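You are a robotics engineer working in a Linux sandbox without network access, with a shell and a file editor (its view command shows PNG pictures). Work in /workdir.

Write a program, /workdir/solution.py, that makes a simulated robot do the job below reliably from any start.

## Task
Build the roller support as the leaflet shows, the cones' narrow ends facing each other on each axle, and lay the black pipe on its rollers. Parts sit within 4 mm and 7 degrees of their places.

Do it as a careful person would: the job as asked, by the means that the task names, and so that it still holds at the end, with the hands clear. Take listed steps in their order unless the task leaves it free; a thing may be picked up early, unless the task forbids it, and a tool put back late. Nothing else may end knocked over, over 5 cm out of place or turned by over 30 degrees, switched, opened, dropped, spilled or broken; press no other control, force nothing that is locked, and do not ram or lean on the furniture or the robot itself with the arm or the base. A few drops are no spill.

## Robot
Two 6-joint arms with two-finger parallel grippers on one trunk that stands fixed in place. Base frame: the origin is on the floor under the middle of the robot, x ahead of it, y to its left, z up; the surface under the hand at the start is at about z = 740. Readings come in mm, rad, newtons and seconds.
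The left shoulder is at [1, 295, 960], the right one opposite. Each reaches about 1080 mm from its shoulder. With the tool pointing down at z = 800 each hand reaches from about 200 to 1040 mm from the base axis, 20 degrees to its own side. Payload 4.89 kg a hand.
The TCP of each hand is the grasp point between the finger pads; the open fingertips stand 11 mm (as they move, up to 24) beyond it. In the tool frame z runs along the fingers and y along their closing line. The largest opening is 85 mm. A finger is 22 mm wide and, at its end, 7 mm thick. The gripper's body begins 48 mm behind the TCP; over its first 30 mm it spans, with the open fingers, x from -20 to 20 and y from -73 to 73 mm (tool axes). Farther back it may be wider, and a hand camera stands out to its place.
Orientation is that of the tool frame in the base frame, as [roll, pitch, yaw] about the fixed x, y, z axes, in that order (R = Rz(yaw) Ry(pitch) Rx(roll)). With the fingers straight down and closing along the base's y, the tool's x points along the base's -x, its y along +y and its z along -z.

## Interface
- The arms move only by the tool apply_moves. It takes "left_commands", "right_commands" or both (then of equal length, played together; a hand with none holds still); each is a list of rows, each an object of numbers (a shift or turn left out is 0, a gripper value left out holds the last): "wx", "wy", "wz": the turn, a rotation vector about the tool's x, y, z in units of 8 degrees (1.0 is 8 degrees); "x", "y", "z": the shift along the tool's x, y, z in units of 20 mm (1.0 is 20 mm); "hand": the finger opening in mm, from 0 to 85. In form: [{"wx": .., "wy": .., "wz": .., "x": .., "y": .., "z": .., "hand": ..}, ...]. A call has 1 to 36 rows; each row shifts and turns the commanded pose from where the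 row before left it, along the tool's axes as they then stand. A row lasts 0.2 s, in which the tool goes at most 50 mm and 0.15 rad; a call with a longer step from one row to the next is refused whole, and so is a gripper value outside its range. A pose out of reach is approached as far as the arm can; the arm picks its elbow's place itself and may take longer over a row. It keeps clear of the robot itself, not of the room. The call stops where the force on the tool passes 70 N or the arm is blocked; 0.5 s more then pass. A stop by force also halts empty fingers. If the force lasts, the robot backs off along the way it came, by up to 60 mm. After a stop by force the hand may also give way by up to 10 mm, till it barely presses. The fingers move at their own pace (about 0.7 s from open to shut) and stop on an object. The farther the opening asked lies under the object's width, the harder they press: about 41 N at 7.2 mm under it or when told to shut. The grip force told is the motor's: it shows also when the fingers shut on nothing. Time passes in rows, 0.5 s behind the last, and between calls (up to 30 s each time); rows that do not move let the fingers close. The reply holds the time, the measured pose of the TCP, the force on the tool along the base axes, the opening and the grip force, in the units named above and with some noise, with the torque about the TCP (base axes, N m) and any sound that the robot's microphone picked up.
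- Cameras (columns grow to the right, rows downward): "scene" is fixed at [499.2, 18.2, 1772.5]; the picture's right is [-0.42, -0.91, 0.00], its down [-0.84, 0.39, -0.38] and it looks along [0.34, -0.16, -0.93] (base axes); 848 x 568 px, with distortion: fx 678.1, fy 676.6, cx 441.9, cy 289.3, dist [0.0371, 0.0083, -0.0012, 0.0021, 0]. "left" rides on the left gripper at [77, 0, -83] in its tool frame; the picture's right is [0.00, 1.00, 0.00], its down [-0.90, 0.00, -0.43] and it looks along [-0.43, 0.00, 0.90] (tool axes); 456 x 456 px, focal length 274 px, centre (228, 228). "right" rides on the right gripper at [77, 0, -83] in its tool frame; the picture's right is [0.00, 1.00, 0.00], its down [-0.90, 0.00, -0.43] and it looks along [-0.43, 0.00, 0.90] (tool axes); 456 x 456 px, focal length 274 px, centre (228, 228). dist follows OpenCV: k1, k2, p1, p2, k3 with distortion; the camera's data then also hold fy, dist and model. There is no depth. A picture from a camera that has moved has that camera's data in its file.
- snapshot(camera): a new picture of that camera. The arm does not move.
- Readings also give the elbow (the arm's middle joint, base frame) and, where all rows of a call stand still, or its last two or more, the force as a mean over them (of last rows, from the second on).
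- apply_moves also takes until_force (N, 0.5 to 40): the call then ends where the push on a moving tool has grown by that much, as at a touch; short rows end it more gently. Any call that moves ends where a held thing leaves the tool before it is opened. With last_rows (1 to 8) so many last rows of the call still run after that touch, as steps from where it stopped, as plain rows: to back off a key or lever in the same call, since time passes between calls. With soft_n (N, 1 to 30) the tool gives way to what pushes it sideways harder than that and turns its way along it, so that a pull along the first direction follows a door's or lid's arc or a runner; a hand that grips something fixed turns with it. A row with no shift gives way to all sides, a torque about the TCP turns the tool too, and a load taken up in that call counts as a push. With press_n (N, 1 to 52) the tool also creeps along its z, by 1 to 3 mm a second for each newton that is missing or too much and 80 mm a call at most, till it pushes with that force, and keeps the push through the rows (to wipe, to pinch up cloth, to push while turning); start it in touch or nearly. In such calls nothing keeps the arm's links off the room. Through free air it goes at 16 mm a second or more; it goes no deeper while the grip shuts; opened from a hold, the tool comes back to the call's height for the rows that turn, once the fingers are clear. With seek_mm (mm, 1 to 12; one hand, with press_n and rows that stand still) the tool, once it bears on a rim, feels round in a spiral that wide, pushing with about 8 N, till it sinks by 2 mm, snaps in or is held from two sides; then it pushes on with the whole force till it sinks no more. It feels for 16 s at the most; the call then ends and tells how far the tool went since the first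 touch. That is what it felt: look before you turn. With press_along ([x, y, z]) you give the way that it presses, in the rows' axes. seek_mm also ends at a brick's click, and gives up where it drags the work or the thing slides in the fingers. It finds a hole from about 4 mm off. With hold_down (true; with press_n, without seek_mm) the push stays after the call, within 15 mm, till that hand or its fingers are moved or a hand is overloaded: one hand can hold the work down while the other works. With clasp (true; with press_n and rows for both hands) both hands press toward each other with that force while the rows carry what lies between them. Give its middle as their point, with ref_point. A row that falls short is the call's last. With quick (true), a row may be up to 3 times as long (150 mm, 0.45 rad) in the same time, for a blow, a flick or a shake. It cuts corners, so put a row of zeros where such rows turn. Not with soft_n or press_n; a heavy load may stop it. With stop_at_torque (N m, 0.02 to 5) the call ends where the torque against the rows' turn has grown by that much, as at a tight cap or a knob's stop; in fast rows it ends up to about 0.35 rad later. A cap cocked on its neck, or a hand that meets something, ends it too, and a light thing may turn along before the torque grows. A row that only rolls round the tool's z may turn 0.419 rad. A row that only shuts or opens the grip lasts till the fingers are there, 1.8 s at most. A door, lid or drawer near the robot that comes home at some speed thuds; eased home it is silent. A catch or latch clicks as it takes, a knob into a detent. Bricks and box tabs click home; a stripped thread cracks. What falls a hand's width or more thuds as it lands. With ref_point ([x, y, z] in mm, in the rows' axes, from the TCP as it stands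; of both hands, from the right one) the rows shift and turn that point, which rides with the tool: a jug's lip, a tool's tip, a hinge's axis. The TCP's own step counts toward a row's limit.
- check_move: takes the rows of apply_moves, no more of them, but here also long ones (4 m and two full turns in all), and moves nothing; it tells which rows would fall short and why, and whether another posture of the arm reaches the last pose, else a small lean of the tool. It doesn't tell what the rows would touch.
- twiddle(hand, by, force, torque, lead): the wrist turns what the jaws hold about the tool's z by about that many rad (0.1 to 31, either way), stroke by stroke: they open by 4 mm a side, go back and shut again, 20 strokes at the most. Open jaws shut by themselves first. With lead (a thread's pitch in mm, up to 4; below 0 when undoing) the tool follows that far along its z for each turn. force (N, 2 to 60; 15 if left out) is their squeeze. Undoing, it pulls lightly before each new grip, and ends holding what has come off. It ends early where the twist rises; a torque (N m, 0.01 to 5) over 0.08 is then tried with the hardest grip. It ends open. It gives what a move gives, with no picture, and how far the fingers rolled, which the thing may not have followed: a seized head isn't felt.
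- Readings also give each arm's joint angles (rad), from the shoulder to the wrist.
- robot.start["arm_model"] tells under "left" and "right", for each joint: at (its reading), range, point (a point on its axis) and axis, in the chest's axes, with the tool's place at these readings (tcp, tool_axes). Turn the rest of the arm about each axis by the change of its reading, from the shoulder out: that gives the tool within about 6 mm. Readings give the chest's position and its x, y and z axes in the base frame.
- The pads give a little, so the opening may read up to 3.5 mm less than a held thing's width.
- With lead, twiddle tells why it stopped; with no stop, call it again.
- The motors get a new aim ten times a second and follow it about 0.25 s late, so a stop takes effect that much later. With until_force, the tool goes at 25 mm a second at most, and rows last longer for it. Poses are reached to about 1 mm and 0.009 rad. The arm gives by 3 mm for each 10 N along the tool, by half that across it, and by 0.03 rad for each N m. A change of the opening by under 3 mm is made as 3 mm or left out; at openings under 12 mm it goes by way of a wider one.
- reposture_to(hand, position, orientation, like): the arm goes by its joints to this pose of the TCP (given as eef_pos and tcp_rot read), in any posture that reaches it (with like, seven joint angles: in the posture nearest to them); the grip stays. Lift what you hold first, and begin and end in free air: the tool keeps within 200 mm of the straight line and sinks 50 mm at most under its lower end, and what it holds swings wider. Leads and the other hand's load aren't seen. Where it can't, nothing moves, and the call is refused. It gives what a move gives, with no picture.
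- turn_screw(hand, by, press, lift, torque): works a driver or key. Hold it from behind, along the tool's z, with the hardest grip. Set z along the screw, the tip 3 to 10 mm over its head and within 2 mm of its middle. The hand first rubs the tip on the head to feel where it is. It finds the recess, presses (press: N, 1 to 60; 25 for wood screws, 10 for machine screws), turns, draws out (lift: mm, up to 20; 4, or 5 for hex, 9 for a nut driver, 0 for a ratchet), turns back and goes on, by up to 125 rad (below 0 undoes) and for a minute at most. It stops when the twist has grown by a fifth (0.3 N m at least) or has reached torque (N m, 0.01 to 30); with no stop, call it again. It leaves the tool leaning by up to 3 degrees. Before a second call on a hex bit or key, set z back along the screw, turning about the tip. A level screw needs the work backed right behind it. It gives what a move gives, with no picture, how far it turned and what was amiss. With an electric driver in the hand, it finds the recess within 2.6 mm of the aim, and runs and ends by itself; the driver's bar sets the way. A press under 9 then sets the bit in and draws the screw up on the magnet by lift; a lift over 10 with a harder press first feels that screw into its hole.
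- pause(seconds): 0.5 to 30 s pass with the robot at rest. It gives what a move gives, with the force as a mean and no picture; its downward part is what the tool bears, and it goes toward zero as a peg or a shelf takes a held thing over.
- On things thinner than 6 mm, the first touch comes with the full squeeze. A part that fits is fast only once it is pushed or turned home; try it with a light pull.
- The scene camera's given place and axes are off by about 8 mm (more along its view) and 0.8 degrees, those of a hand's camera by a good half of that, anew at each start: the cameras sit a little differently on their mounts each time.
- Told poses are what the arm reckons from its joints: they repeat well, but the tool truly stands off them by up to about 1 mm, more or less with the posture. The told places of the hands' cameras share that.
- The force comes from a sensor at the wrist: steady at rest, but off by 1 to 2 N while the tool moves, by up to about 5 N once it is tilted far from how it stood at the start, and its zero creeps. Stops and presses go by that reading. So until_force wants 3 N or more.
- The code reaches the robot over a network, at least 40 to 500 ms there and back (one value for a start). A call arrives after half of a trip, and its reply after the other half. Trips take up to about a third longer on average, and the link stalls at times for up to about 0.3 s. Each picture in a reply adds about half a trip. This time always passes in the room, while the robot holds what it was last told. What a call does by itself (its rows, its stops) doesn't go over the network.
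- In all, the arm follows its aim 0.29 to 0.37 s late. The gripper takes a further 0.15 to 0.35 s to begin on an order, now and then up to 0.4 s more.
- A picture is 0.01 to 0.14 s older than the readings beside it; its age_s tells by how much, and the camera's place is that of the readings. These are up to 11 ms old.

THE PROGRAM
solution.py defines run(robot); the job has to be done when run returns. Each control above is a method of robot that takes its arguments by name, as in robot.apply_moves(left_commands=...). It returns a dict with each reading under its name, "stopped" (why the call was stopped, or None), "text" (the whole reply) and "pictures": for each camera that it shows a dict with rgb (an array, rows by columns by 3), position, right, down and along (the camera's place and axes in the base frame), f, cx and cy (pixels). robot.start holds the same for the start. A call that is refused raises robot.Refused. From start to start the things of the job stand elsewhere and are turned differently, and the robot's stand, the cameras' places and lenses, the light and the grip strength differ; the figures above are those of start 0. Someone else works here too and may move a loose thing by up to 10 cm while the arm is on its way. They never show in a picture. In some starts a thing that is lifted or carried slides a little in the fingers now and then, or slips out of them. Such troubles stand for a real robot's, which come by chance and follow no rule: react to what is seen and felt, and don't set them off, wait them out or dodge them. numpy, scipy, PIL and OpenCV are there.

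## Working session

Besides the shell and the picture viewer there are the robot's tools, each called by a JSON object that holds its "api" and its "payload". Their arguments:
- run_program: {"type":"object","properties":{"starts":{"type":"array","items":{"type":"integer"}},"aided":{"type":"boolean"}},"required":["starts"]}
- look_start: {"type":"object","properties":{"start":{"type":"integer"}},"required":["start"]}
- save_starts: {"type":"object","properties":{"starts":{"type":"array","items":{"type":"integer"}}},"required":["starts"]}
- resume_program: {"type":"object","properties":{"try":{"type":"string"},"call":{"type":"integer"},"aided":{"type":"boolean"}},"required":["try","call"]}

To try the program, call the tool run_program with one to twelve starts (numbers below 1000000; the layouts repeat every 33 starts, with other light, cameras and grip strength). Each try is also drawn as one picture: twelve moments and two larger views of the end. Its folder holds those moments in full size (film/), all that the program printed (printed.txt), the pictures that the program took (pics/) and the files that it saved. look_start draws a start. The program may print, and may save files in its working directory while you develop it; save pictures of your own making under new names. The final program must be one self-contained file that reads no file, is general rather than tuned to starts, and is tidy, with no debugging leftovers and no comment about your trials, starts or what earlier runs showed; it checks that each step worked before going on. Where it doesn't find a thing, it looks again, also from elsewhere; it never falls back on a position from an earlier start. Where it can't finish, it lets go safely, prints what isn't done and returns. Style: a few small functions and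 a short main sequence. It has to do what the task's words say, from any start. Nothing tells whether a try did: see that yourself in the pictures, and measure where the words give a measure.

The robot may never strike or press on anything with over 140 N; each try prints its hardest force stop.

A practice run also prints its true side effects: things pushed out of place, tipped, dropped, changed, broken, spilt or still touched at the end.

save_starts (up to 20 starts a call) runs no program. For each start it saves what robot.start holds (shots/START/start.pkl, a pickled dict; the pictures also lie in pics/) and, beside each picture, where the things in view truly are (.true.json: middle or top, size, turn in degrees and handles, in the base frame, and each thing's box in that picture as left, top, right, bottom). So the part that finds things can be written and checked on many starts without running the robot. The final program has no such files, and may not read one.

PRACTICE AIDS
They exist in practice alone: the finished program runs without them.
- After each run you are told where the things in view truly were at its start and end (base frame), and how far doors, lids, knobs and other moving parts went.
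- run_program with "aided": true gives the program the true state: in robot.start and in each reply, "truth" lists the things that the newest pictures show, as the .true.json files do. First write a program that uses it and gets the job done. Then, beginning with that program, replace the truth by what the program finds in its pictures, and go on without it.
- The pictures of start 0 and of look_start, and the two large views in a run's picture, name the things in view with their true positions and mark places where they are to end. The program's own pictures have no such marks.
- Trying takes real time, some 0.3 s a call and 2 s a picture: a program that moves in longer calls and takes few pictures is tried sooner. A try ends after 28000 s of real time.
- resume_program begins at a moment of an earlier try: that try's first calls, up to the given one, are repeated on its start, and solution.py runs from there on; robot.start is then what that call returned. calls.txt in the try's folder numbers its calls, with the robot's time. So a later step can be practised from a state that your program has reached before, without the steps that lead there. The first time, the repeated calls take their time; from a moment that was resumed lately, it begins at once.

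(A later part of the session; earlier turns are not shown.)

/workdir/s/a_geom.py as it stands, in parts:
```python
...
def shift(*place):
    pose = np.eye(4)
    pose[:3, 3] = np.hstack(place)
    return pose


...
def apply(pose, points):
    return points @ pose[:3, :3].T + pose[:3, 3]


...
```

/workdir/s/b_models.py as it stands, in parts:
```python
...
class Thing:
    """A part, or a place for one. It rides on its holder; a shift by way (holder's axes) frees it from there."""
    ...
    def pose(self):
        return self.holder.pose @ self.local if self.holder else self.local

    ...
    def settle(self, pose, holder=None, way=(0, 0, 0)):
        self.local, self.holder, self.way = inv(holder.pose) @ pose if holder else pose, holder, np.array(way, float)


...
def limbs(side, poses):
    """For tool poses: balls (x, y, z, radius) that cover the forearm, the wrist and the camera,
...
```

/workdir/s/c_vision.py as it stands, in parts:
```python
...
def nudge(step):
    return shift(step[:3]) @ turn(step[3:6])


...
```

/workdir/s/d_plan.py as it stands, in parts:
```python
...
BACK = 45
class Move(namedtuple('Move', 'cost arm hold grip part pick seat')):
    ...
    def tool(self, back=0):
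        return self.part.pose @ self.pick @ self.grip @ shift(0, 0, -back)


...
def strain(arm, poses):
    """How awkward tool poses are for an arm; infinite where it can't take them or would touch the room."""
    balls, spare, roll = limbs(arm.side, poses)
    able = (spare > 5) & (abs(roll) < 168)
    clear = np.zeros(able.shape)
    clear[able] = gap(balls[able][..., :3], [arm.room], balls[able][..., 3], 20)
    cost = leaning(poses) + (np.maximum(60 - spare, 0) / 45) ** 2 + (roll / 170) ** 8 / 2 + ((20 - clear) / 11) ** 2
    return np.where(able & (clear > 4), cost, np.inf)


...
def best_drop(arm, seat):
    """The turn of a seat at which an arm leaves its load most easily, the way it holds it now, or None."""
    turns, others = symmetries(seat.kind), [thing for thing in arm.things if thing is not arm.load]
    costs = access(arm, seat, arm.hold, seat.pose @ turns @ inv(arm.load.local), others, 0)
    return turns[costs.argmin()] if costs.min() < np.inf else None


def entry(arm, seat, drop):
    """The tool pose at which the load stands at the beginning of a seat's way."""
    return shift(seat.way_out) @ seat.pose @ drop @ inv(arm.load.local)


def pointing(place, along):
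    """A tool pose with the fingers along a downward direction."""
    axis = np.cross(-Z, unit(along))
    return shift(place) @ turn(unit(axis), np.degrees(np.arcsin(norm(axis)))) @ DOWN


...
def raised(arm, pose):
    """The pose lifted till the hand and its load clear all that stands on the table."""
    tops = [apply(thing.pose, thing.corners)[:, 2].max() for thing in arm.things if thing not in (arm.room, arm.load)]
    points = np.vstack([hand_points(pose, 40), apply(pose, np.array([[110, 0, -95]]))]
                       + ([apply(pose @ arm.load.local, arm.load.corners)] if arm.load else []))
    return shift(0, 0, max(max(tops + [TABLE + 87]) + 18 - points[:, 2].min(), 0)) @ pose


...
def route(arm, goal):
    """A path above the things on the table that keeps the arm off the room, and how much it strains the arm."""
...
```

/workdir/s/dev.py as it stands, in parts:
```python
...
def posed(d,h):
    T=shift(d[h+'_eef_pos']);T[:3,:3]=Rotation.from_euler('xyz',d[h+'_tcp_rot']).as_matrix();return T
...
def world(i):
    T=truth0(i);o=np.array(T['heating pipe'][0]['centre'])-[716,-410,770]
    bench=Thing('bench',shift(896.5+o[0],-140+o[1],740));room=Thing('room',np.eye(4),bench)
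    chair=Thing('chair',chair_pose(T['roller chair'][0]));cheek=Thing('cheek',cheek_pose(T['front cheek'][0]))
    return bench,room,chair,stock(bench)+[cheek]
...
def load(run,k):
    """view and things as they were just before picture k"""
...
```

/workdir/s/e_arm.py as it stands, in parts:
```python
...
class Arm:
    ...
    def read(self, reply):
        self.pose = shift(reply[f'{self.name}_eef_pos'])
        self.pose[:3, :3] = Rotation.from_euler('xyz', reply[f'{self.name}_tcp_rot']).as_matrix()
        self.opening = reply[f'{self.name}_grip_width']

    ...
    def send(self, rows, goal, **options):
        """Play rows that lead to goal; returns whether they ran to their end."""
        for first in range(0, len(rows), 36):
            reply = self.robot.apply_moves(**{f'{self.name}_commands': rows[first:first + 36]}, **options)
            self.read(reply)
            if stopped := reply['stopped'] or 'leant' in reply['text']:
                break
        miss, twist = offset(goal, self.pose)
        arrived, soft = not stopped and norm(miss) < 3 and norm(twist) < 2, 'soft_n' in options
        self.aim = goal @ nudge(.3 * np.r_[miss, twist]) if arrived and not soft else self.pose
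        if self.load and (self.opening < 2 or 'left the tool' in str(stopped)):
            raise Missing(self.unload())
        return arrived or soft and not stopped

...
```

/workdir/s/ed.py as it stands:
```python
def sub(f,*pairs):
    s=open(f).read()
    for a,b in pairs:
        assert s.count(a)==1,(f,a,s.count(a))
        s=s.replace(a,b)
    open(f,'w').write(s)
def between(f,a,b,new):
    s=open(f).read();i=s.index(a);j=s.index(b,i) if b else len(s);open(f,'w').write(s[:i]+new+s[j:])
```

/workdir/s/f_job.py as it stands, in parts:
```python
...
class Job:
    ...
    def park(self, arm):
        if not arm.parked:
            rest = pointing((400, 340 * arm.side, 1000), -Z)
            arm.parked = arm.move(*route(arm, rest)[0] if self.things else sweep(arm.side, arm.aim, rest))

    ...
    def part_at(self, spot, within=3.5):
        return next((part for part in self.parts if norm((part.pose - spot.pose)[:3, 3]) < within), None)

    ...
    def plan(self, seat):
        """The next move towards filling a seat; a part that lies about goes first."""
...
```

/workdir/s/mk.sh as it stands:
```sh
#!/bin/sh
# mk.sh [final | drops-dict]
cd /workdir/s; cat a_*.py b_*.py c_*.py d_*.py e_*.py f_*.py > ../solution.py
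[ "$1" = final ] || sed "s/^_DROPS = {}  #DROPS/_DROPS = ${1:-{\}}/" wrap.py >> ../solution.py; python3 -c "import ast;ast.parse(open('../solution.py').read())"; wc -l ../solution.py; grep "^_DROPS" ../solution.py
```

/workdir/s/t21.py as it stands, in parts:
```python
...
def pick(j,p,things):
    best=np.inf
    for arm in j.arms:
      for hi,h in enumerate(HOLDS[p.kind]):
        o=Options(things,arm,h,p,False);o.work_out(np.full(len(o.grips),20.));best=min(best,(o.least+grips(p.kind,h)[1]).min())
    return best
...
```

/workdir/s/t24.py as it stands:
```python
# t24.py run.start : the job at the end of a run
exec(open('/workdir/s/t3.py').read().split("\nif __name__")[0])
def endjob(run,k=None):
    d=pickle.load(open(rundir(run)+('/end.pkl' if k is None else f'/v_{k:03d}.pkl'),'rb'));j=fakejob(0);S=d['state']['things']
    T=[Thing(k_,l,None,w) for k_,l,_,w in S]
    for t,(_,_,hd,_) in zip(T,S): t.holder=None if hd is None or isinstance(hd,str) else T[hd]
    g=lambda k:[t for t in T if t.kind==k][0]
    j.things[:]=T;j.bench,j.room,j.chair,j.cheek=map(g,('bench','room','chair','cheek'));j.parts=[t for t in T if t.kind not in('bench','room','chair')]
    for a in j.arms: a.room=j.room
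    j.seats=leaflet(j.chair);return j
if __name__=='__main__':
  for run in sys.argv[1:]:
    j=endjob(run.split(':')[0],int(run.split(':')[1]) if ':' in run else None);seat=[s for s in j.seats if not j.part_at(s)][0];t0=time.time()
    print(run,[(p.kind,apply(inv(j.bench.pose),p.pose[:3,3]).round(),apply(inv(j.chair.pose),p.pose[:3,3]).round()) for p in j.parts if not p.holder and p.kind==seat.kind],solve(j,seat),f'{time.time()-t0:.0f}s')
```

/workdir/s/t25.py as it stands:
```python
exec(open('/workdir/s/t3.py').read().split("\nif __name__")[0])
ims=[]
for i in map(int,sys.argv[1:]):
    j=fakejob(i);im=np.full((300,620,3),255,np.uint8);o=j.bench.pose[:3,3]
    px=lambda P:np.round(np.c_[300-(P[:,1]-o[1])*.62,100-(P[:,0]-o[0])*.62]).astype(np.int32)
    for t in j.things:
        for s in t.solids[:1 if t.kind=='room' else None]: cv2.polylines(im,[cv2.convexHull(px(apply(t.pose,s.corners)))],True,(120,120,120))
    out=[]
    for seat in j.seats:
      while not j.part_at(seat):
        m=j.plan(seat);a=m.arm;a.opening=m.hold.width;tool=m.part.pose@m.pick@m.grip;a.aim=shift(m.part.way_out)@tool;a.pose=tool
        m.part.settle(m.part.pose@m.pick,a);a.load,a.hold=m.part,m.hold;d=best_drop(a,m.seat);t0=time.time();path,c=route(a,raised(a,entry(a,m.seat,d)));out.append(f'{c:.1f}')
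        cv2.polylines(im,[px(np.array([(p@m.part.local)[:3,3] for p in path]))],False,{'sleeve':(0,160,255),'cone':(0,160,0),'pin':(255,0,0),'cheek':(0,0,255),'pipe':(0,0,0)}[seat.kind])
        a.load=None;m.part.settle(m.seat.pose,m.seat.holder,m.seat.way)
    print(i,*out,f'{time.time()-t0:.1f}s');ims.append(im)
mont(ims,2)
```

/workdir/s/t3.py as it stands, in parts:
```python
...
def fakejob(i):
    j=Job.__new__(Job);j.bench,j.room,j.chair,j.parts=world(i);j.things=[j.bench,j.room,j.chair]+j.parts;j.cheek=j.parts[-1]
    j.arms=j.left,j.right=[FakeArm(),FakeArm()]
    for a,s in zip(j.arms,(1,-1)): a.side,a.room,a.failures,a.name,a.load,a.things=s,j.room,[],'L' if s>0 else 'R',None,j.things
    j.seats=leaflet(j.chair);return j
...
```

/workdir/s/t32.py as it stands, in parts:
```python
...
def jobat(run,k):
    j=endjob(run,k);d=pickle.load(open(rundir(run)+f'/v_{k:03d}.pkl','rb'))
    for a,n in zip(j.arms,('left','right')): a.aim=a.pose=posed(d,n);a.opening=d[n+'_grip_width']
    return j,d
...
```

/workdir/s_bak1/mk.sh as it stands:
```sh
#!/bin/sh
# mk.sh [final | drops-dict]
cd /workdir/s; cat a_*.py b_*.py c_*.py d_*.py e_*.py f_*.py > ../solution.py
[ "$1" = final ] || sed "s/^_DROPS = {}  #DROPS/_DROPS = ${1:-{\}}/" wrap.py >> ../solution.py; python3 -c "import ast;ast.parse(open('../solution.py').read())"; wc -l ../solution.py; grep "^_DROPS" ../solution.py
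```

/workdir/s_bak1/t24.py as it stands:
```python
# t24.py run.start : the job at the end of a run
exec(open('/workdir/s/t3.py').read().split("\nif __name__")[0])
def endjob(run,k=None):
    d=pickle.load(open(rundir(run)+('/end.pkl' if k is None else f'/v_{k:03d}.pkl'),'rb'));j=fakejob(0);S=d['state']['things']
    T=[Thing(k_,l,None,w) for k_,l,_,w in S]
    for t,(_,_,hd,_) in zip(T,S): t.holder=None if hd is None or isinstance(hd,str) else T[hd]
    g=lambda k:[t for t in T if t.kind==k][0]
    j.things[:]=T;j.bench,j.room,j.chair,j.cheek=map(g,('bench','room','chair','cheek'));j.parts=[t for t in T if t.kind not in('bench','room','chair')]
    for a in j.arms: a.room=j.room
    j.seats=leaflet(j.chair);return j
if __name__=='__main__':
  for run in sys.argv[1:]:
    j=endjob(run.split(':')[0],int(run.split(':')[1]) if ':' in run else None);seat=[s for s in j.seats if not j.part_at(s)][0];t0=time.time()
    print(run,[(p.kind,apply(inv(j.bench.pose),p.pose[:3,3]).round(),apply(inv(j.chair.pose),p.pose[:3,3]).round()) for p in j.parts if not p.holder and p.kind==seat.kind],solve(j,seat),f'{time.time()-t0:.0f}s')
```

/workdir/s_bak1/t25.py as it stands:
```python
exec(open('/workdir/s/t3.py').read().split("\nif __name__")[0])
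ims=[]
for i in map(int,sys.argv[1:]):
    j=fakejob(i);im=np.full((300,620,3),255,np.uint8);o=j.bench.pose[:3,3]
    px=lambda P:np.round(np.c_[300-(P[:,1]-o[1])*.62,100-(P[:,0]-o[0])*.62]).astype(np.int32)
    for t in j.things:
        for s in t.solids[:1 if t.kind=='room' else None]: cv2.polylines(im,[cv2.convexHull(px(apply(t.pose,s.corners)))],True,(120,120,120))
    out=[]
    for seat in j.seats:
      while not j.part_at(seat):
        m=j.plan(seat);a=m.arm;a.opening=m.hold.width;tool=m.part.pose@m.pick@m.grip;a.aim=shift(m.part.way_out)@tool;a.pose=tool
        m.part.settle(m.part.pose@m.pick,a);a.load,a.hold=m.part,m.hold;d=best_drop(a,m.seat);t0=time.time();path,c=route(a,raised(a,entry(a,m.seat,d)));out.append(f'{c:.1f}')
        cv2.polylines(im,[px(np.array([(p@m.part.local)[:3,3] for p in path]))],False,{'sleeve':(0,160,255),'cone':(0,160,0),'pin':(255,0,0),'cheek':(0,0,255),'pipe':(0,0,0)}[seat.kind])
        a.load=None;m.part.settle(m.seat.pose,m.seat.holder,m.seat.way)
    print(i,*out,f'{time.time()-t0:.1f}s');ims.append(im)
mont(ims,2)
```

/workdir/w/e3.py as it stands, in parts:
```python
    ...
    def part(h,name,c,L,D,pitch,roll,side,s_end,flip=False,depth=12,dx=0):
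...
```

```bash
cd /workdir/s; cat > t35.py <<'E'
exec(open('/workdir/s/t32.py').read().split("\nif __name__")[0])
def balls(P,bench):
    b=limbs(1,P)[0];return np.c_[apply(inv(bench.pose),b[:,:3]),b[:,3]]
b,room,_,_=world(2);P=shift(924,182.4,814.6);P[:3,:3]=Rotation.from_euler('xyz',[2.601,.232,3.004]).as_matrix()
print(balls(P,b)[6:13].round())
rows=[]
for d in sorted(glob.glob('/workdir/runs/03[0-5]_*')):
    for f in sorted(glob.glob(d+'/v_*.pkl'))[5:]:
        s=pickle.load(open(f,'rb'))
        if s['cam']!='left': continue
        bench=Thing('bench',s['state']['things'][0][1]);B=balls(posed(s,'left'),bench)
        dx=np.maximum(-200-B[:,0],0);dy=np.maximum(495-B[:,1],0);g=np.hypot(dx,dy)-B[:,3];i=g.argmin()
        rows.append((g[i],i,*B[i,:3],d[-11:],f[-7:-4]))
rows.sort(key=lambda r:r[0])
for r in rows[:400:8]: print(np.round(r[:5]),r[5:])
E
python3 t35.py; cat t32.py | head -14
```

```text
[[-286.  466.  310.   50.]
 [-250.  456.  297.   50.]
 [-214.  447.  285.   50.]
 [-178.  437.  273.   50.]
 [-142.  427.  261.   50.]
 [-148.  404.  261.   44.]
 [-166.  365.  260.   44.]]
[  12.    9. -197.  433.  382.] ('/030_start9', '063')
[  16.    8. -214.  430.  416.] ('030_start11', '055')
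[  17.    8. -194.  428.  449.] ('033_start26', '007')
[  18.    9. -217.  429.  426.] ('/034_start0', '007')
[  19.    9. -218.  428.  425.] ('/032_start4', '007')
[  20.    7. -232.  433.  411.] ('/035_start8', '075')
[  20.    7. -231.  432.  407.] ('/035_start8', '063')
[  22.   10. -254.  448.  351.] ('/034_start0', '083')
[  22.   10. -259.  453.  472.] ('033_start23', '069')
[  24.   10. -274.  555.  358.] ('032_start16', '056')
[  25.   10. -258.  448.  444.] ('/030_start9', '059')
[  27.   10. -277.  489.  375.] ('035_start20', '109')
[  28.   22. -150.  442.  251.] ('/030_start9', '045')
[  29.   10. -279.  538.  364.] ('032_start18', '086')
[  30.    9. -219.  417.  453.] ('030_start13', '049')
[  30.   10. -280.  538.  364.] ('032_start18', '119')
[  30.    8. -199.  415.  367.] ('032_start13', '050')
[  31.   10. -235.  422.  378.] ('033_start21', '007')
[  31.    9. -237.  423.  450.] ('/034_start9', '124')
[  32.   10. -237.  422.  377.] ('/035_start2', '007')
[  33.    9. -219.  414.  382.] ('/035_start2', '056')
[  34.   10. -284.  556.  460.] ('032_start18', '161')
[  36.   10. -234.  416.  369.] ('/034_start9', '127')
[  37.    9. -215.  409.  382.] ('/035_start8', '129')
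[  38.    9. -216.  408.  382.] ('/035_start8', '152')
[  38.    9. -217.  408.  381.] ('/035_start8', '161')
[  40.    9. -216.  406.  257.] ('/032_start6', '034')
[  42.   10. -277.  444.  406.] ('034_start31', '006')
[  44.   10. -217.  402.  376.] ('030_start13', '038')
[  45.    8. -201.  400.  475.] ('030_start13', '035')
[  46.   10. -281.  444.  405.] ('/035_start2', '006')
[  48.   10. -217.  399.  444.] ('/035_start8', '115')
[  48.   10. -245.  407.  375.] ('032_start18', '130')
[  52.    8. -243.  402.  401.] ('/034_start0', '082')
[  55.   10. -289.  440.  405.] ('035_start11', '006')
[  56.   10. -306.  546.  370.] ('/032_start4', '059')
[  59.    8. -246.  396.  376.] ('034_start31', '042')
[  62.    8. -224.  385.  474.] ('030_start11', '051')
[  63.    7. -233.  387.  354.] ('035_start12', '126')
[  64.   21. -219.  390.  233.] ('032_start13', '058')
[  65.    8. -258.  395.  447.] ('/030_start8', '006')
[  68.   10. -302.  436.  405.] ('032_start13', '006')
[  69.    7. -261.  393.  433.] ('/030_start8', '007')
[  70.    8. -221.  377.  392.] ('035_start12', '087')
[  71.    8. -237.  380.  371.] ('/030_start8', '068')
[  73.    9. -233.  377.  440.] ('/034_start0', '006')
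[  74.    8. -237.  377.  478.] ('033_start23', '118')
[  75.    9. -258.  384.  453.] ('035_start20', '061')
[  77.    9. -259.  382.  453.] ('/030_start8', '065')
[  83.    9. -244.  370.  440.] ('033_start23', '006')
exec(open('/workdir/s/t24.py').read().split("\nif __name__")[0])
def jobat(run,k):
    j=endjob(run,k);d=pickle.load(open(rundir(run)+f'/v_{k:03d}.pkl','rb'))
    for a,n in zip(j.arms,('left','right')): a.aim=a.pose=posed(d,n);a.opening=d[n+'_grip_width']
    return j,d
def why(a,path):
    P=np.array(path);b,spare,roll=limbs(a.side,P)
    print(' hand',gap(hand_points(P,a.opening,3),[a.room]).min().round(1),'limb',gap(b[...,:3],[a.room],b[...,3],60).round().astype(int),'spare',spare.min().round(),'roll',roll.min().round(),roll.max().round(),'lean',leaning(P).max().round(1))
if __name__=='__main__':
  for run,k in(('35.23',103),('35.2',81)):
    j,d=jobat(run,k);seat=[s for s in j.seats if not j.part_at(s,5)][0];m=j.plan(seat);a=m.arm
    print(run,a.name,a.aim[:3,3],a.aim[:3,2],limbs(a.side,a.aim)[2]);path,c=route(a,raised(a,m.tool(BACK)));print(c,path[-1][:3,3],path[-1][:3,2]);why(a,path)
  j,d=jobat('35.11',int(sys.argv[1]));print(d['left_elbow'],d['left_eef_pos'],j.bench.pose[:3,3])
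```

```bash
cd /workdir/s; sed -n 243,250p /workdir/runs/035_start11/calls.txt | cut -c1-400; cat > t36.py <<'E'
exec(open('/workdir/s/t32.py').read().split("\nif __name__")[0])
j,d=jobat('35.11',56);seat=j.seats[10];m=j.plan(seat);a=m.arm;print(a.name,m.cost,m.tool()[:3,3],a.aim[:3,3])
a.opening=m.hold.width;tool=m.tool();out=shift(m.part.way_out)@tool
m.part.settle(m.part.pose@m.pick,a);a.pose=tool;m.part.local=inv(m.grip);a.load,a.hold=m.part,m.hold;a.aim=raised(a,out)
dr=best_drop(a,seat);path,c=route(a,raised(a,entry(a,seat,dr)));print(c)
for P in path[:9]:
    b=limbs(1,P)[0];g=gap(b[:,None,:3],[j.room],b[:,None,3],90);i=g.argmin();print(P[:3,3].round(),P[:3,2],limbs(1,P)[2].round(),i,apply(inv(j.bench.pose),b[i,:3]).round(),g[i].round())
E
python3 t36.py
```

```text
243 735.3 s snapshot
244 737.8 s apply_moves
245 742.1 s apply_moves
246 744.1 s apply_moves
247 749.3 s apply_moves
248 752.7 s apply_moves
249 761.1 s apply_moves
250 764.0 s apply_moves
L 3.2827500572858215 [751.38 249.75 803.19] [745.6 250.3 871.7]
-2.0459422916334917
[751. 250. 900.] [ 0.13 -0.03 -0.99] 12.0 10 [-269.  553.  387.] 19.0
[747. 229. 900.] [ 0.13 -0.03 -0.99] 11.0 10 [-268.  535.  387.] 18.0
[746. 209. 900.] [ 0.13 -0.03 -0.99] 9.0 10 [-264.  517.  387.] 14.0
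[746. 188. 900.] [ 0.13 -0.03 -0.99] 7.0 10 [-260.  498.  387.] 10.0
[746. 167. 900.] [ 0.13 -0.03 -0.99] 5.0 10 [-255.  479.  387.] 5.0
[746. 146. 900.] [ 0.13 -0.03 -0.99] 3.0 10 [-250.  460.  387.] 9.0
[746. 125. 900.] [ 0.13 -0.03 -0.99] 1.0 10 [-245.  441.  387.] 20.0
[748. 104. 900.] [ 0.13 -0.03 -0.99] -0.0 10 [-237.  422.  387.] 28.0
[755.  85. 900.] [ 0.13 -0.03 -0.99] -2.0 10 [-227.  404.  387.] 41.0
```

```bash
cd /workdir/s; python3 - <<'E'
exec(open('ed.py').read())
sub('d_plan.py',("balls[able][..., 3], 20)","balls[able][..., 3], 27)"),("((20 - clear) / 11) ** 2","((27 - clear) / 12) ** 2"),("able & (clear > 4)","able & (clear > 12)"))
sub('e_arm.py',("""        arrived, soft = not stopped and norm(miss) < 3 and norm(twist) < 2, 'soft_n' in options
        self.aim = goal @ nudge(.3 * np.r_[miss, twist]) if arrived and not soft else self.pose
""","""        error, soft = np.inf if stopped else max(norm(miss), 1.5 * norm(twist)), 'soft_n' in options
        self.aim = goal @ nudge(.3 * np.r_[miss, twist]) if error < 3 and not soft else self.pose
"""),("return arrived or soft and not stopped","return error < 6 or soft and not stopped"))
E
cat > t37.py <<'E'
exec(open('/workdir/s/t32.py').read().split("\nif __name__")[0])
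j,d=jobat('35.2',81);seat=[s for s in j.seats if not j.part_at(s,5)][0];m=j.plan(seat);a=m.arm
path,c=route(a,raised(a,m.tool(BACK)));P=np.array(path);L=limbs(a.side,P)[0];print(a.name,c,P[-1][:3,3],P[-1][:3,2])
for p in ((400,340,1000),(340,380,1050),(300,400,1000),(260,420,950),(300,440,1000)):
    rest=pointing((p[0],-a.side*p[1],p[2]),-Z);R,spare,roll=limbs(-a.side,rest);D=norm(L[:,:,None,:3]-R[:,:3],axis=-1)-L[:,:,None,3]-R[:,3]
    print(p,D.min().round(),np.unravel_index(D.argmin(),D.shape),len(P),spare.round(),roll.round(),gap(R[:,:3],[j.room],R[:,3],200).round())
E
python3 t37.py; grep -n -i -E "STOP|TROUBLE" /workdir/runs/035_start2/log.txt | grep -v "force on the tool changed" | cut -c1-220 | head -20; cut -c1-300 /workdir/runs/038_start2/printed.txt | tail -8
```

```text
L 0.0 [ 677.76 -290.69  894.17] [ 0.87 -0.   -0.5 ]
(400, 340, 1000) 20.0 (np.int64(17), np.int64(17), np.int64(25)) 19 368.0 -9.0 175.0
(340, 380, 1050) 98.0 (np.int64(17), np.int64(17), np.int64(25)) 19 368.0 -20.0 160.0
(300, 400, 1000) 100.0 (np.int64(17), np.int64(17), np.int64(25)) 19 368.0 -29.0 164.0
(260, 420, 950) 127.0 (np.int64(17), np.int64(17), np.int64(25)) 19 368.0 -42.0 182.0
(300, 440, 1000) 128.0 (np.int64(17), np.int64(17), np.int64(25)) 19 368.0 -39.0 151.0
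88: 593.5 c208  TROUBLE in put Missing the pin is not where it was
111: 798.8 c277  TROUBLE in put Missing the pin is not where it was
123: 928.9 c319  TROUBLE travel False
124: 928.9 c319  TROUBLE in take Missing the pin is not where it was
130:1011.5 c344  TROUBLE travel False
131:1011.5 c344  TROUBLE in take Missing the pin is not where it was
148:1162.4 c394  TROUBLE in put Missing the pipe is not where it was
right_ft_torque: [-0.04, 0.07, 0.01]
right_grip_width: 85.1
right_grasp_force: 0.1
right_joint angles: [-0.164, -0.365, 0.0, 2.234, 1.869, 1.571, -0.169]
right_elbow: [-89.1, -387.8, 1357.0]
left joints allow a turn about the tool's z of: [3.491, -2.443]
chest position: [-0.0, -0.0, 960.1]
chest axes: [[1.0, 0.0, 0.0], [0.0, 1.0, 0.0], [0.0, 0.0, 1.0]]
```

```bash
cd /workdir/s; sed -i 's/rest = pointing((400, 340 \* arm.side, 1000), -Z)/rest = pointing((310, 400 * arm.side, 1020), -Z)/' f_job.py; grep -n "rest = " f_job.py; python3 - <<'E'
exec(open('dev.py').read())
g=[]
for i in range(33):
    b,room,_,_=world(i)
    g.append([gap(R[:,:3],[room],R[:,3],300) for s in(1,-1) for R in [limbs(s,pointing((310,400*s,1020),-Z))[0]]])
print(np.min(g,0))
E
(export OMP_NUM_THREADS=1 OPENBLAS_NUM_THREADS=1; timeout 570 python3 t25.py $(seq 0 15) > /tmp/t25a.txt 2>&1 & timeout 570 python3 t25.py $(seq 16 32) > /tmp/t25b.txt 2>&1; wait); cat /tmp/t25a.txt /tmp/t25b.txt
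```

```text
16:            rest = pointing((310, 400 * arm.side, 1020), -Z)
[300.    60.85]
0 -4.0 -4.0 -4.0 -4.0 -4.0 -4.0 -4.0 -4.0 -4.0 -4.0 -4.0 -4.0 -4.0 0.1s
1 0.0 -3.8 -2.9 -3.6 -4.0 -4.0 0.0 -4.0 -3.5 -4.0 -4.0 1.4 -4.0 0.1s
2 -2.9 -4.0 -3.4 -3.6 -4.0 -4.0 0.0 -4.0 -4.0 0.3 -4.0 -4.0 0.1s
3 -4.0 -4.0 -4.0 -4.0 -4.0 -4.0 -4.0 -4.0 -4.0 -4.0 -4.0 -4.0 0.1s
4 -4.0 -4.0 -4.0 -4.0 -4.0 -4.0 -4.0 -4.0 -4.0 -4.0 -4.0 -4.0 -4.0 0.1s
5 -4.0 -4.0 -4.0 -4.0 -4.0 -4.0 -4.0 -4.0 -4.0 -4.0 -4.0 -4.0 -4.0 0.1s
6 -4.0 -4.0 -4.0 -4.0 -4.0 -4.0 -4.0 -4.0 -4.0 -4.0 -4.0 -4.0 -4.0 0.1s
7 -4.0 -4.0 -4.0 -4.0 -4.0 -4.0 -4.0 -4.0 -4.0 -3.6 -4.0 -3.6 -4.0 0.1s
8 -4.0 -4.0 -4.0 -4.0 -4.0 -4.0 -4.0 -4.0 -4.0 -4.0 -4.0 -4.0 0.1s
9 -4.0 -4.0 -4.0 -4.0 -4.0 -4.0 -4.0 -4.0 -3.4 -4.0 -4.0 -4.0 -4.0 0.1s
10 -4.0 -4.0 -4.0 -4.0 -4.0 -3.4 -4.0 -4.0 -4.0 -4.0 -3.9 -4.0 -4.0 0.1s
11 -4.0 -4.0 -4.0 -4.0 -4.0 -4.0 -4.0 -4.0 -4.0 -4.0 -4.0 2.0 -4.0 0.1s
12 -4.0 -4.0 -4.0 -4.0 -4.0 -4.0 -4.0 -4.0 -4.0 -4.0 0.0 -4.0 -4.0 0.1s
13 -4.0 0.0 -4.0 -4.0 -4.0 0.0 -4.0 0.0 -3.5 -3.3 0.9 -4.0 0.1s
14 -4.0 -4.0 -4.0 -4.0 -4.0 -4.0 -4.0 -4.0 -4.0 -4.0 0.3 -4.0 -4.0 0.1s
15 -4.0 -4.0 -4.0 -4.0 -4.0 -4.0 -4.0 -4.0 -4.0 -3.6 -2.7 -4.0 0.1s
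16 -4.0 -4.0 -4.0 -4.0 -4.0 -4.0 -4.0 -4.0 -4.0 -4.0 -4.0 2.0 -4.0 0.1s
17 -4.0 -4.0 -4.0 -4.0 -4.0 -4.0 -4.0 -4.0 -4.0 -4.0 -4.0 -4.0 0.1s
18 -4.0 -4.0 -4.0 -4.0 -4.0 -4.0 -4.0 -4.0 -4.0 -4.0 -4.0 -4.0 0.1s
19 -4.0 -4.0 -4.0 -4.0 -4.0 -4.0 -4.0 -4.0 -4.0 -4.0 -4.0 -4.0 -4.0 0.1s
20 -4.0 -4.0 -4.0 -4.0 -4.0 -4.0 -4.0 -4.0 -4.0 -4.0 -4.0 -4.0 0.1s
21 -4.0 -4.0 -4.0 -4.0 -4.0 -4.0 -4.0 -4.0 -4.0 -4.0 -3.8 -4.0 0.1s
22 -4.0 -4.0 -4.0 -4.0 -4.0 -4.0 -4.0 -4.0 -4.0 -4.0 -4.0 -4.0 0.1s
23 -4.0 -4.0 -4.0 -4.0 -3.9 -3.5 -4.0 -4.0 -3.8 -4.0 -4.0 -2.8 -4.0 0.1s
24 -4.0 -4.0 -4.0 -4.0 -4.0 -4.0 -4.0 -4.0 -4.0 -4.0 -4.0 -4.0 0.1s
25 -4.0 -4.0 -4.0 -4.0 -4.0 -4.0 -4.0 -4.0 -4.0 -4.0 -4.0 -4.0 0.1s
26 -4.0 -4.0 -4.0 -4.0 -4.0 -4.0 -4.0 -4.0 -4.0 -4.0 -4.0 -4.0 -4.0 0.1s
27 -4.0 -4.0 -4.0 -4.0 -4.0 0.0 -4.0 -4.0 -4.0 -4.0 -4.0 0.0 -4.0 0.1s
28 -4.0 -4.0 -4.0 -4.0 -4.0 -4.0 -4.0 -4.0 -4.0 -4.0 -4.0 -4.0 0.1s
29 -4.0 -4.0 -4.0 -4.0 -4.0 -4.0 -4.0 -4.0 -4.0 -4.0 -4.0 -4.0 0.1s
30 -4.0 -4.0 -4.0 -4.0 -4.0 -4.0 -4.0 -4.0 -3.7 -4.0 -4.0 -4.0 0.1s
31 -4.0 -4.0 -4.0 -4.0 -4.0 -4.0 -4.0 -4.0 -4.0 -4.0 -4.0 -4.0 0.1s
32 -4.0 -4.0 -4.0 -4.0 -4.0 -4.0 -4.0 -4.0 -4.0 -4.0 -4.0 -4.0 -4.0 0.1s
```

```bash
cd /workdir/s; cat > t38.py <<'E'
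exec(open('/workdir/s/t3.py').read().split("\nif __name__")[0])
for i in map(int,sys.argv[1:]):
    j=fakejob(i);out=[]
    rest=lambda a:pointing((310,400*a.side,1020),-Z)
    for a in j.arms: a.aim=a.pose=rest(a);a.opening=85;a.parked=True
    def go(a,g,tag):
        path,c=route(a,g);P=np.array(path);b=limbs(a.side,P)[0];cl=gap(b[...,:3],[j.room],b[...,3],60).min()
        if c>3 or cl<20: out.append(f'{a.name}{tag}:{c:.1f}/{cl:.0f}')
        a.aim=a.pose=g
    for n,seat in enumerate(j.seats):
      while not j.part_at(seat):
        m=j.plan(seat);a=m.arm;o=j.left if a is j.right else j.right
        if not o.parked: go(o,rest(o),f'park{n}');o.parked=True
        go(a,raised(a,m.tool(BACK)),f'to{n}');a.parked=False
        a.opening=m.hold.width;tool=m.part.pose@m.pick@m.grip;a.aim=shift(m.part.way_out)@tool;a.pose=tool
        m.part.settle(m.part.pose@m.pick,a);a.load,a.hold=m.part,m.hold;a.aim=raised(a,a.aim);d=best_drop(a,m.seat);go(a,raised(a,entry(a,m.seat,d)),f'carry{n}')
        a.aim=m.seat.pose@d@inv(m.part.local)@shift(0,0,-BACK);a.load=None;m.part.settle(m.seat.pose,m.seat.holder,m.seat.way);a.opening=85;a.aim=raised(a,a.aim)
    for a in j.arms: go(a,rest(a),'end')
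    print(i,*out,flush=True)
E
export OMP_NUM_THREADS=1 OPENBLAS_NUM_THREADS=1; nohup python3 t38.py $(seq 0 32) > /tmp/t38.txt 2>&1 &
./mk.sh
```

```text
1377 ../solution.py
_DROPS = {}
```

{"api": "run_program", "payload": {"starts": [11,2,1,13,16,27], "aided": true}}

```text
start 11: the program ran to its end; ended at 848 s after 277 calls; force stops 0; side effects: none; picture: runs/039_start11/film.png
truly, at the start (base frame, mm): roller chair middle [800.0, -135.0, 774.0], turned -100.0 degrees; spacer sleeve middle [888.0, 247.0, 794.0], turned -90.0 degrees; cone roller middle [881.0, 185.0, 794.0], turned -90.0 degrees; cone roller middle [881.0, 105.0, 794.0], turned -90.0 degrees; spacer sleeve middle [888.0, 43.0, 794.0], turned -90.0 degrees; linch pin middle [690.0, 250.0, 774.0], turned -90.0 degrees; spacer sleeve middle [888.0, -323.0, 794.0], turned -90.0 degrees; cone roller middle [881.0, -385.0, 794.0], turned -90.0 degrees; cone roller middle [881.0, -465.0, 794.0], turned -90.0 degrees; spacer sleeve middle [888.0, -527.0, 794.0], turned -90.0 degrees; linch pin middle [750.0, 250.0, 774.0], turned -90.0 degrees; front cheek middle [701.0, 118.0, 769.0], turned -126.0 degrees; heating pipe middle [716.0, -410.0, 770.0], turned -180.0 degrees
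truly, at the end (base frame, mm): roller chair middle [800.0, -135.0, 774.0], turned -100.0 degrees; spacer sleeve middle [795.0, -84.0, 794.0], turned -100.0 degrees; cone roller middle [819.0, -88.0, 794.0], turned 80.0 degrees; cone roller middle [802.0, -186.0, 794.0], turned 80.0 degrees; spacer sleeve middle [872.0, -97.0, 794.0], turned -100.0 degrees; linch pin middle [757.0, -178.0, 802.0], turned 20.0 degrees; spacer sleeve middle [855.0, -196.0, 794.0], turned -100.0 degrees; cone roller middle [832.0, -191.0, 794.0], turned -100.0 degrees; cone roller middle [849.0, -93.0, 794.0], turned -100.0 degrees; spacer sleeve middle [779.0, -182.0, 794.0], turned -100.0 degrees; linch pin middle [774.0, -79.0, 802.0], turned -100.0 degrees; front cheek middle [761.0, -129.0, 779.0], turned -100.0 degrees; heating pipe middle [826.0, -139.0, 835.0], turned -10.0 degrees

start 2: the program ran to its end; ended at 908 s after 316 calls; force stops 0; side effects: none; picture: runs/039_start2/film.png
truly, at the start (base frame, mm): roller chair middle [791.0, -138.0, 774.0], turned 171.0 degrees; spacer sleeve middle [938.0, 197.0, 794.0], turned -90.0 degrees; cone roller middle [932.0, 135.0, 794.0], turned -90.0 degrees; cone roller middle [932.0, 55.0, 794.0], turned -90.0 degrees; spacer sleeve middle [937.0, -7.0, 794.0], turned -90.0 degrees; linch pin middle [740.0, 200.0, 774.0], turned -90.0 degrees; spacer sleeve middle [937.0, -373.0, 794.0], turned -90.0 degrees; cone roller middle [931.0, -435.0, 794.0], turned -90.0 degrees; cone roller middle [931.0, -515.0, 794.0], turned -90.0 degrees; spacer sleeve middle [937.0, -577.0, 794.0], turned -90.0 degrees; linch pin middle [800.0, 200.0, 774.0], turned -90.0 degrees; front cheek middle [780.0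, 61.0, 769.0], turned -45.0 degrees; heating pipe middle [765.0, -460.0, 770.0], turned -180.0 degrees
truly, at the end (base frame, mm): roller chair middle [791.0, -138.0, 774.0], turned 171.0 degrees; spacer sleeve middle [842.0, -133.0, 794.0], turned 171.0 degrees; cone roller middle [839.0, -157.0, 794.0], turned -9.0 degrees; cone roller middle [740.0, -142.0, 794.0], turned -9.0 degrees; spacer sleeve middle [831.0, -210.0, 794.0], turned 171.0 degrees; linch pin middle [746.0, -97.0, 802.0], turned 171.0 degrees; spacer sleeve middle [732.0, -195.0, 794.0], turned 171.0 degrees; cone roller middle [735.0, -171.0, 794.0], turned 171.0 degrees; cone roller middle [834.0, -186.0, 794.0], turned 171.0 degrees; spacer sleeve middle [743.0, -118.0, 794.0], turned 171.0 degrees; linch pin middle [846.0, -112.0, 802.0], turned -55.0 degrees; front cheek middle [797.0, -100.0, 779.0], turned 171.0 degrees; heating pipe middle [787.0, -164.0, 835.0], turned -100.0 degrees

start 1: the program ran to its end; ended at 778 s after 279 calls; force stops 0; side effects: none; picture: runs/039_start1/film.png
truly, at the start (base frame, mm): roller chair middle [740.0, 23.0, 774.0], turned -174.0 degrees; spacer sleeve middle [888.0, 247.0, 794.0], turned -90.0 degrees; cone roller middle [881.0, 185.0, 794.0], turned -90.0 degrees; cone roller middle [881.0, 105.0, 794.0], turned -90.0 degrees; spacer sleeve middle [888.0, 43.0, 794.0], turned -90.0 degrees; linch pin middle [690.0, 250.0, 774.0], turned -90.0 degrees; spacer sleeve middle [888.0, -323.0, 794.0], turned -90.0 degrees; cone roller middle [881.0, -385.0, 794.0], turned -90.0 degrees; cone roller middle [881.0, -465.0, 794.0], turned -90.0 degrees; spacer sleeve middle [888.0, -527.0, 794.0], turned -90.0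 degrees; linch pin middle [750.0, 250.0, 774.0], turned -90.0 degrees; front cheek middle [705.0, 172.0, 769.0], turned -6.0 degrees; heating pipe middle [716.0, -410.0, 770.0], turned -180.0 degrees
truly, at the end (base frame, mm): roller chair middle [740.0, 23.0, 774.0], turned -174.0 degrees; spacer sleeve middle [789.0, 41.0, 794.0], turned -174.0 degrees; cone roller middle [791.0, 17.0, 794.0], turned 6.0 degrees; cone roller middle [692.0, 6.0, 794.0], turned 6.0 degrees; spacer sleeve middle [797.0, -36.0, 794.0], turned -174.0 degrees; linch pin middle [687.0, 51.0, 802.0], turned 141.0 degrees; spacer sleeve middle [697.0, -47.0, 794.0], turned -174.0 degrees; cone roller middle [695.0, -23.0, 794.0], turned -174.0 degrees; cone roller middle [794.0, -13.0, 794.0], turned -174.0 degrees; spacer sleeve middle [689.0, 30.0, 794.0], turned -174.0 degrees; linch pin middle [787.0, 62.0, 802.0], turned -9.0 degrees; front cheek middle [736.0, 62.0, 779.0], turned -174.0 degrees; heating pipe middle [743.0, -3.0, 835.0], turned -83.0 degrees

start 13: the program ran to its end; ended at 1137 s after 406 calls; force stops 0; side effects: none; picture: runs/039_start13/film.png
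truly, at the start (base frame, mm): roller chair middle [747.0, -48.0, 774.0], turned 20.0 degrees; spacer sleeve middle [888.0, 297.0, 794.0], turned -90.0 degrees; cone roller middle [881.0, 235.0, 794.0], turned -90.0 degrees; cone roller middle [881.0, 155.0, 794.0], turned -90.0 degrees; spacer sleeve middle [888.0, 93.0, 794.0], turned -90.0 degrees; linch pin middle [690.0, 300.0, 774.0], turned -90.0 degrees; spacer sleeve middle [888.0, -273.0, 794.0], turned -90.0 degrees; cone roller middle [881.0, -335.0, 794.0], turned -90.0 degrees; cone roller middle [881.0, -415.0, 794.0], turned -90.0 degrees; spacer sleeve middle [888.0, -477.0, 794.0], turned -90.0 degrees; linch pin middle [750.0, 300.0, 774.0], turned -90.0 degrees; front cheek middle [677.0, 174.0, 769.0], turned 76.0 degrees; heating pipe middle [716.0, -360.0, 770.0], turned -180.0 degrees
truly, at the end (base frame, mm): roller chair middle [747.0, -48.0, 774.0], turned 20.0 degrees; spacer sleeve middle [704.0, -77.0, 794.0], turned 20.0 degrees; cone roller middle [696.0, -54.0, 794.0], turned -160.0 degrees; cone roller middle [790.0, -20.0, 794.0], turned -160.0 degrees; spacer sleeve middle [678.0, -3.0, 794.0], turned 20.0 degrees; linch pin middle [805.0, -64.0, 802.0], turned -160.0 degrees; spacer sleeve middle [772.0, 31.0, 794.0], turned 20.0 degrees; cone roller middle [780.0, 8.0, 794.0], turned 20.0 degrees; cone roller middle [686.0, -26.0, 794.0], turned -160.0 degrees; spacer sleeve middle [798.0, -43.0, 794.0], turned 20.0 degrees; linch pin middle [710.0, -97.0, 802.0], turned -145.0 degrees; front cheek middle [759.0, -84.0, 779.0], turned 20.0 degrees; heating pipe middle [738.0, -23.0, 835.0], turned -70.0 degrees

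start 16: the program ran to its end; ended at 753 s after 275 calls; force stops 0; side effects: none; picture: runs/039_start16/film.png
truly, at the start (base frame, mm): roller chair middle [768.0, -150.0, 774.0], turned -112.0 degrees; spacer sleeve middle [888.0, 247.0, 794.0], turned -90.0 degrees; cone roller middle [881.0, 185.0, 794.0], turned -90.0 degrees; cone roller middle [881.0, 105.0, 794.0], turned -90.0 degrees; spacer sleeve middle [888.0, 43.0, 794.0], turned -90.0 degrees; linch pin middle [690.0, 250.0, 774.0], turned -90.0 degrees; spacer sleeve middle [888.0, -323.0, 794.0], turned -90.0 degrees; cone roller middle [881.0, -385.0, 794.0], turned -90.0 degrees; cone roller middle [881.0, -465.0, 794.0], turned -90.0 degrees; spacer sleeve middle [888.0, -527.0, 794.0], turned -90.0 degrees; linch pin middle [750.0, 250.0, 774.0], turned -90.0 degrees; front cheek middle [717.0, 107.0, 769.0], turned 116.0 degrees; heating pipe middle [716.0, -410.0, 770.0], turned -180.0 degrees
truly, at the end (base frame, mm): roller chair middle [768.0, -150.0, 774.0], turned -112.0 degrees; spacer sleeve middle [774.0, -99.0, 794.0], turned -112.0 degrees; cone roller middle [797.0, -108.0, 794.0], turned 68.0 degrees; cone roller middle [760.0, -201.0, 794.0], turned 68.0 degrees; linch pin middle [718.0, -185.0, 802.0], turned 23.0 degrees; cone roller middle [788.0, -212.0, 794.0], turned -112.0 degrees; cone roller middle [825.0, -119.0, 794.0], turned -112.0 degrees; spacer sleeve middle [738.0, -192.0, 794.0], turned -112.0 degrees; linch pin middle [755.0, -91.0, 802.0], turned -112.0 degrees; front cheek middle [731.0, -137.0, 779.0], turned -112.0 degrees; heating pipe middle [792.0, -160.0, 835.0], turned -22.0 degrees

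start 27: the program ran to its end; ended at 754 s after 262 calls; force stops 0; side effects: none; picture: runs/039_start27/film.png
truly, at the start (base frame, mm): roller chair middle [753.0, -175.0, 774.0], turned 29.0 degrees; spacer sleeve middle [888.0, 247.0, 794.0], turned -90.0 degrees; cone roller middle [881.0, 185.0, 794.0], turned -90.0 degrees; cone roller middle [881.0, 105.0, 794.0], turned -90.0 degrees; spacer sleeve middle [888.0, 43.0, 794.0], turned -90.0 degrees; linch pin middle [690.0, 250.0, 774.0], turned -90.0 degrees; spacer sleeve middle [888.0, -323.0, 794.0], turned -90.0 degrees; cone roller middle [881.0, -385.0, 794.0], turned -90.0 degrees; cone roller middle [881.0, -465.0, 794.0], turned -90.0 degrees; spacer sleeve middle [888.0, -527.0, 794.0], turned -90.0 degrees; linch pin middle [750.0, 250.0, 774.0], turned -90.0 degrees; front cheek middle [730.0, 53.0, 769.0], turned 78.0 degrees; heating pipe middle [716.0, -410.0, 770.0], turned -180.0 degrees; spray bottle middle [821.0, 480.0, 1232.0], turned -80.0 degrees
truly, at the end (base frame, mm): roller chair middle [753.0, -175.0, 774.0], turned 29.0 degrees; spacer sleeve middle [716.0, -210.0, 794.0], turned 29.0 degrees; cone roller middle [704.0, -189.0, 794.0], turned -151.0 degrees; cone roller middle [792.0, -142.0, 794.0], turned -151.0 degrees; spacer sleeve middle [678.0, -142.0, 794.0], turned 29.0 degrees; linch pin middle [815.0, -182.0, 802.0], turned 164.0 degrees; spacer sleeve middle [766.0, -94.0, 794.0], turned 29.0 degrees; cone roller middle [778.0, -115.0, 794.0], turned 29.0 degrees; cone roller middle [690.0, -163.0, 794.0], turned 29.0 degrees; spacer sleeve middle [803.0, -163.0, 794.0], turned 29.0 degrees; linch pin middle [725.0, -230.0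, 802.0], turned -151.0 degrees; front cheek middle [772.0, -209.0, 779.0], turned 29.0 degrees; heating pipe middle [740.0, -153.0, 835.0], turned -62.0 degrees
```

```bash
cd /workdir/s; python3 chk.py 39; cat /tmp/t38.txt; grep -l leant ../runs/039*/log.txt
```

```text
== 039_start1 OK  1.0 1.2 1.1 1.1 1.4 1.0 1.2 1.2 1.3/0 1.6/3 1.4/5 0.8/1 

== 039_start2 OK  1.3 1.3 1.1 1.0 1.4 1.1 1.4 1.1 1.3/0 1.8/5 0.8/6 0.8/-1 
  468.7 sleeve R10.0 SLIP snd Xtravel [p47 sleeve 0.87 e1 t180/180] [p50 sleeve 0.94 e1 t180/180] 
  755.9 pin L2.5 !slide_home 
== 039_start11 OK  1.2 1.2 1.1 1.0 1.0 1.2 1.1 1.4 1.6/0 0.2/5 0.7/5 1.0/0 

== 039_start13 OK  1.3 1.4 1.1 1.2 1.2 1.3 1.1 1.1 1.8/0 1.0/5 2.2/6 0.9/0 
  190.0 cone R0.3 Xput [p30 cone 0.61 e2 t90/93] [p33 cone 0.69 e1 t90/93] 
  308.0 cone R0.3 !slide_home !slide_home !approach !slide_home !slide_home !approach unseen:p51:cone Xput [p58 cone 0.95 e1 t180/0] [p61 cone 0.97 e1 t180/0] 
  800.8 sleeve R3.2 sliderr[-0.2 0.3 -0.5] tilt91/90 
  907.4 cheek R0.2 sliderr[0.3 0.2 -3.8] tilt0/0 
  1018.3 pin L2.6 !slide_home !slide_home 
== 039_start16 OK  1.1 1.0 1.3 1.0 1.2 1.0 1.4 1.2 2.2/0 2.1/6 0.9/5 0.8/0 
  141.7 sleeve R2.7 sliderr[0 0.1 -0.3] tilt99/90 
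  547.1 cheek R0.2 sliderr[0.6 0 -1.0] tilt0/1 
== 039_start27 OK  1.3 1.1 1.5 1.2 1.5 1.2 1.3 1.2 1.2/0 1.4/6 1.2/5 1.1/-1 

0 Rcarry6:-4.0/20
1 Rcarry6:0.0/20 Lcarry10:1.4/14
2 Lcarry9:0.3/20
3
4 Rcarry6:-4.0/20
5 Rcarry6:-4.0/20
6 Lto5:0.4/18
7 Rcarry6:-4.0/20
8
9 Rcarry6:-4.0/18
10 Lto5:0.1/20 Rcarry6:-4.0/20
11 Rcarry6:-4.0/20 Lcarry10:2.0/19
12 Rcarry6:-4.0/20
13 Lcarry7:0.0/12 Lcarry9:-3.3/16 Lcarry10:0.9/14
14 Rcarry6:-4.0/20 Lcarry9:0.3/20
15 Lcarry5:-4.0/17 Lcarry7:-4.0/12 Lcarry9:-3.6/19 Lto10:0.4/20 Lcarry10:-2.7/13
16 Rcarry6:-4.0/20 Lcarry10:2.0/19
17
18
19 Rcarry6:-4.0/20
20 Lcarry8:-4.0/20
21
22
23 Lcarry7:-4.0/13
24 Lto5:0.4/18
25
26 Lcarry7:-4.0/13
27 Rcarry6:-4.0/20
28
29
30 Lto5:0.4/18
31
32 Rcarry6:-4.0/20
```

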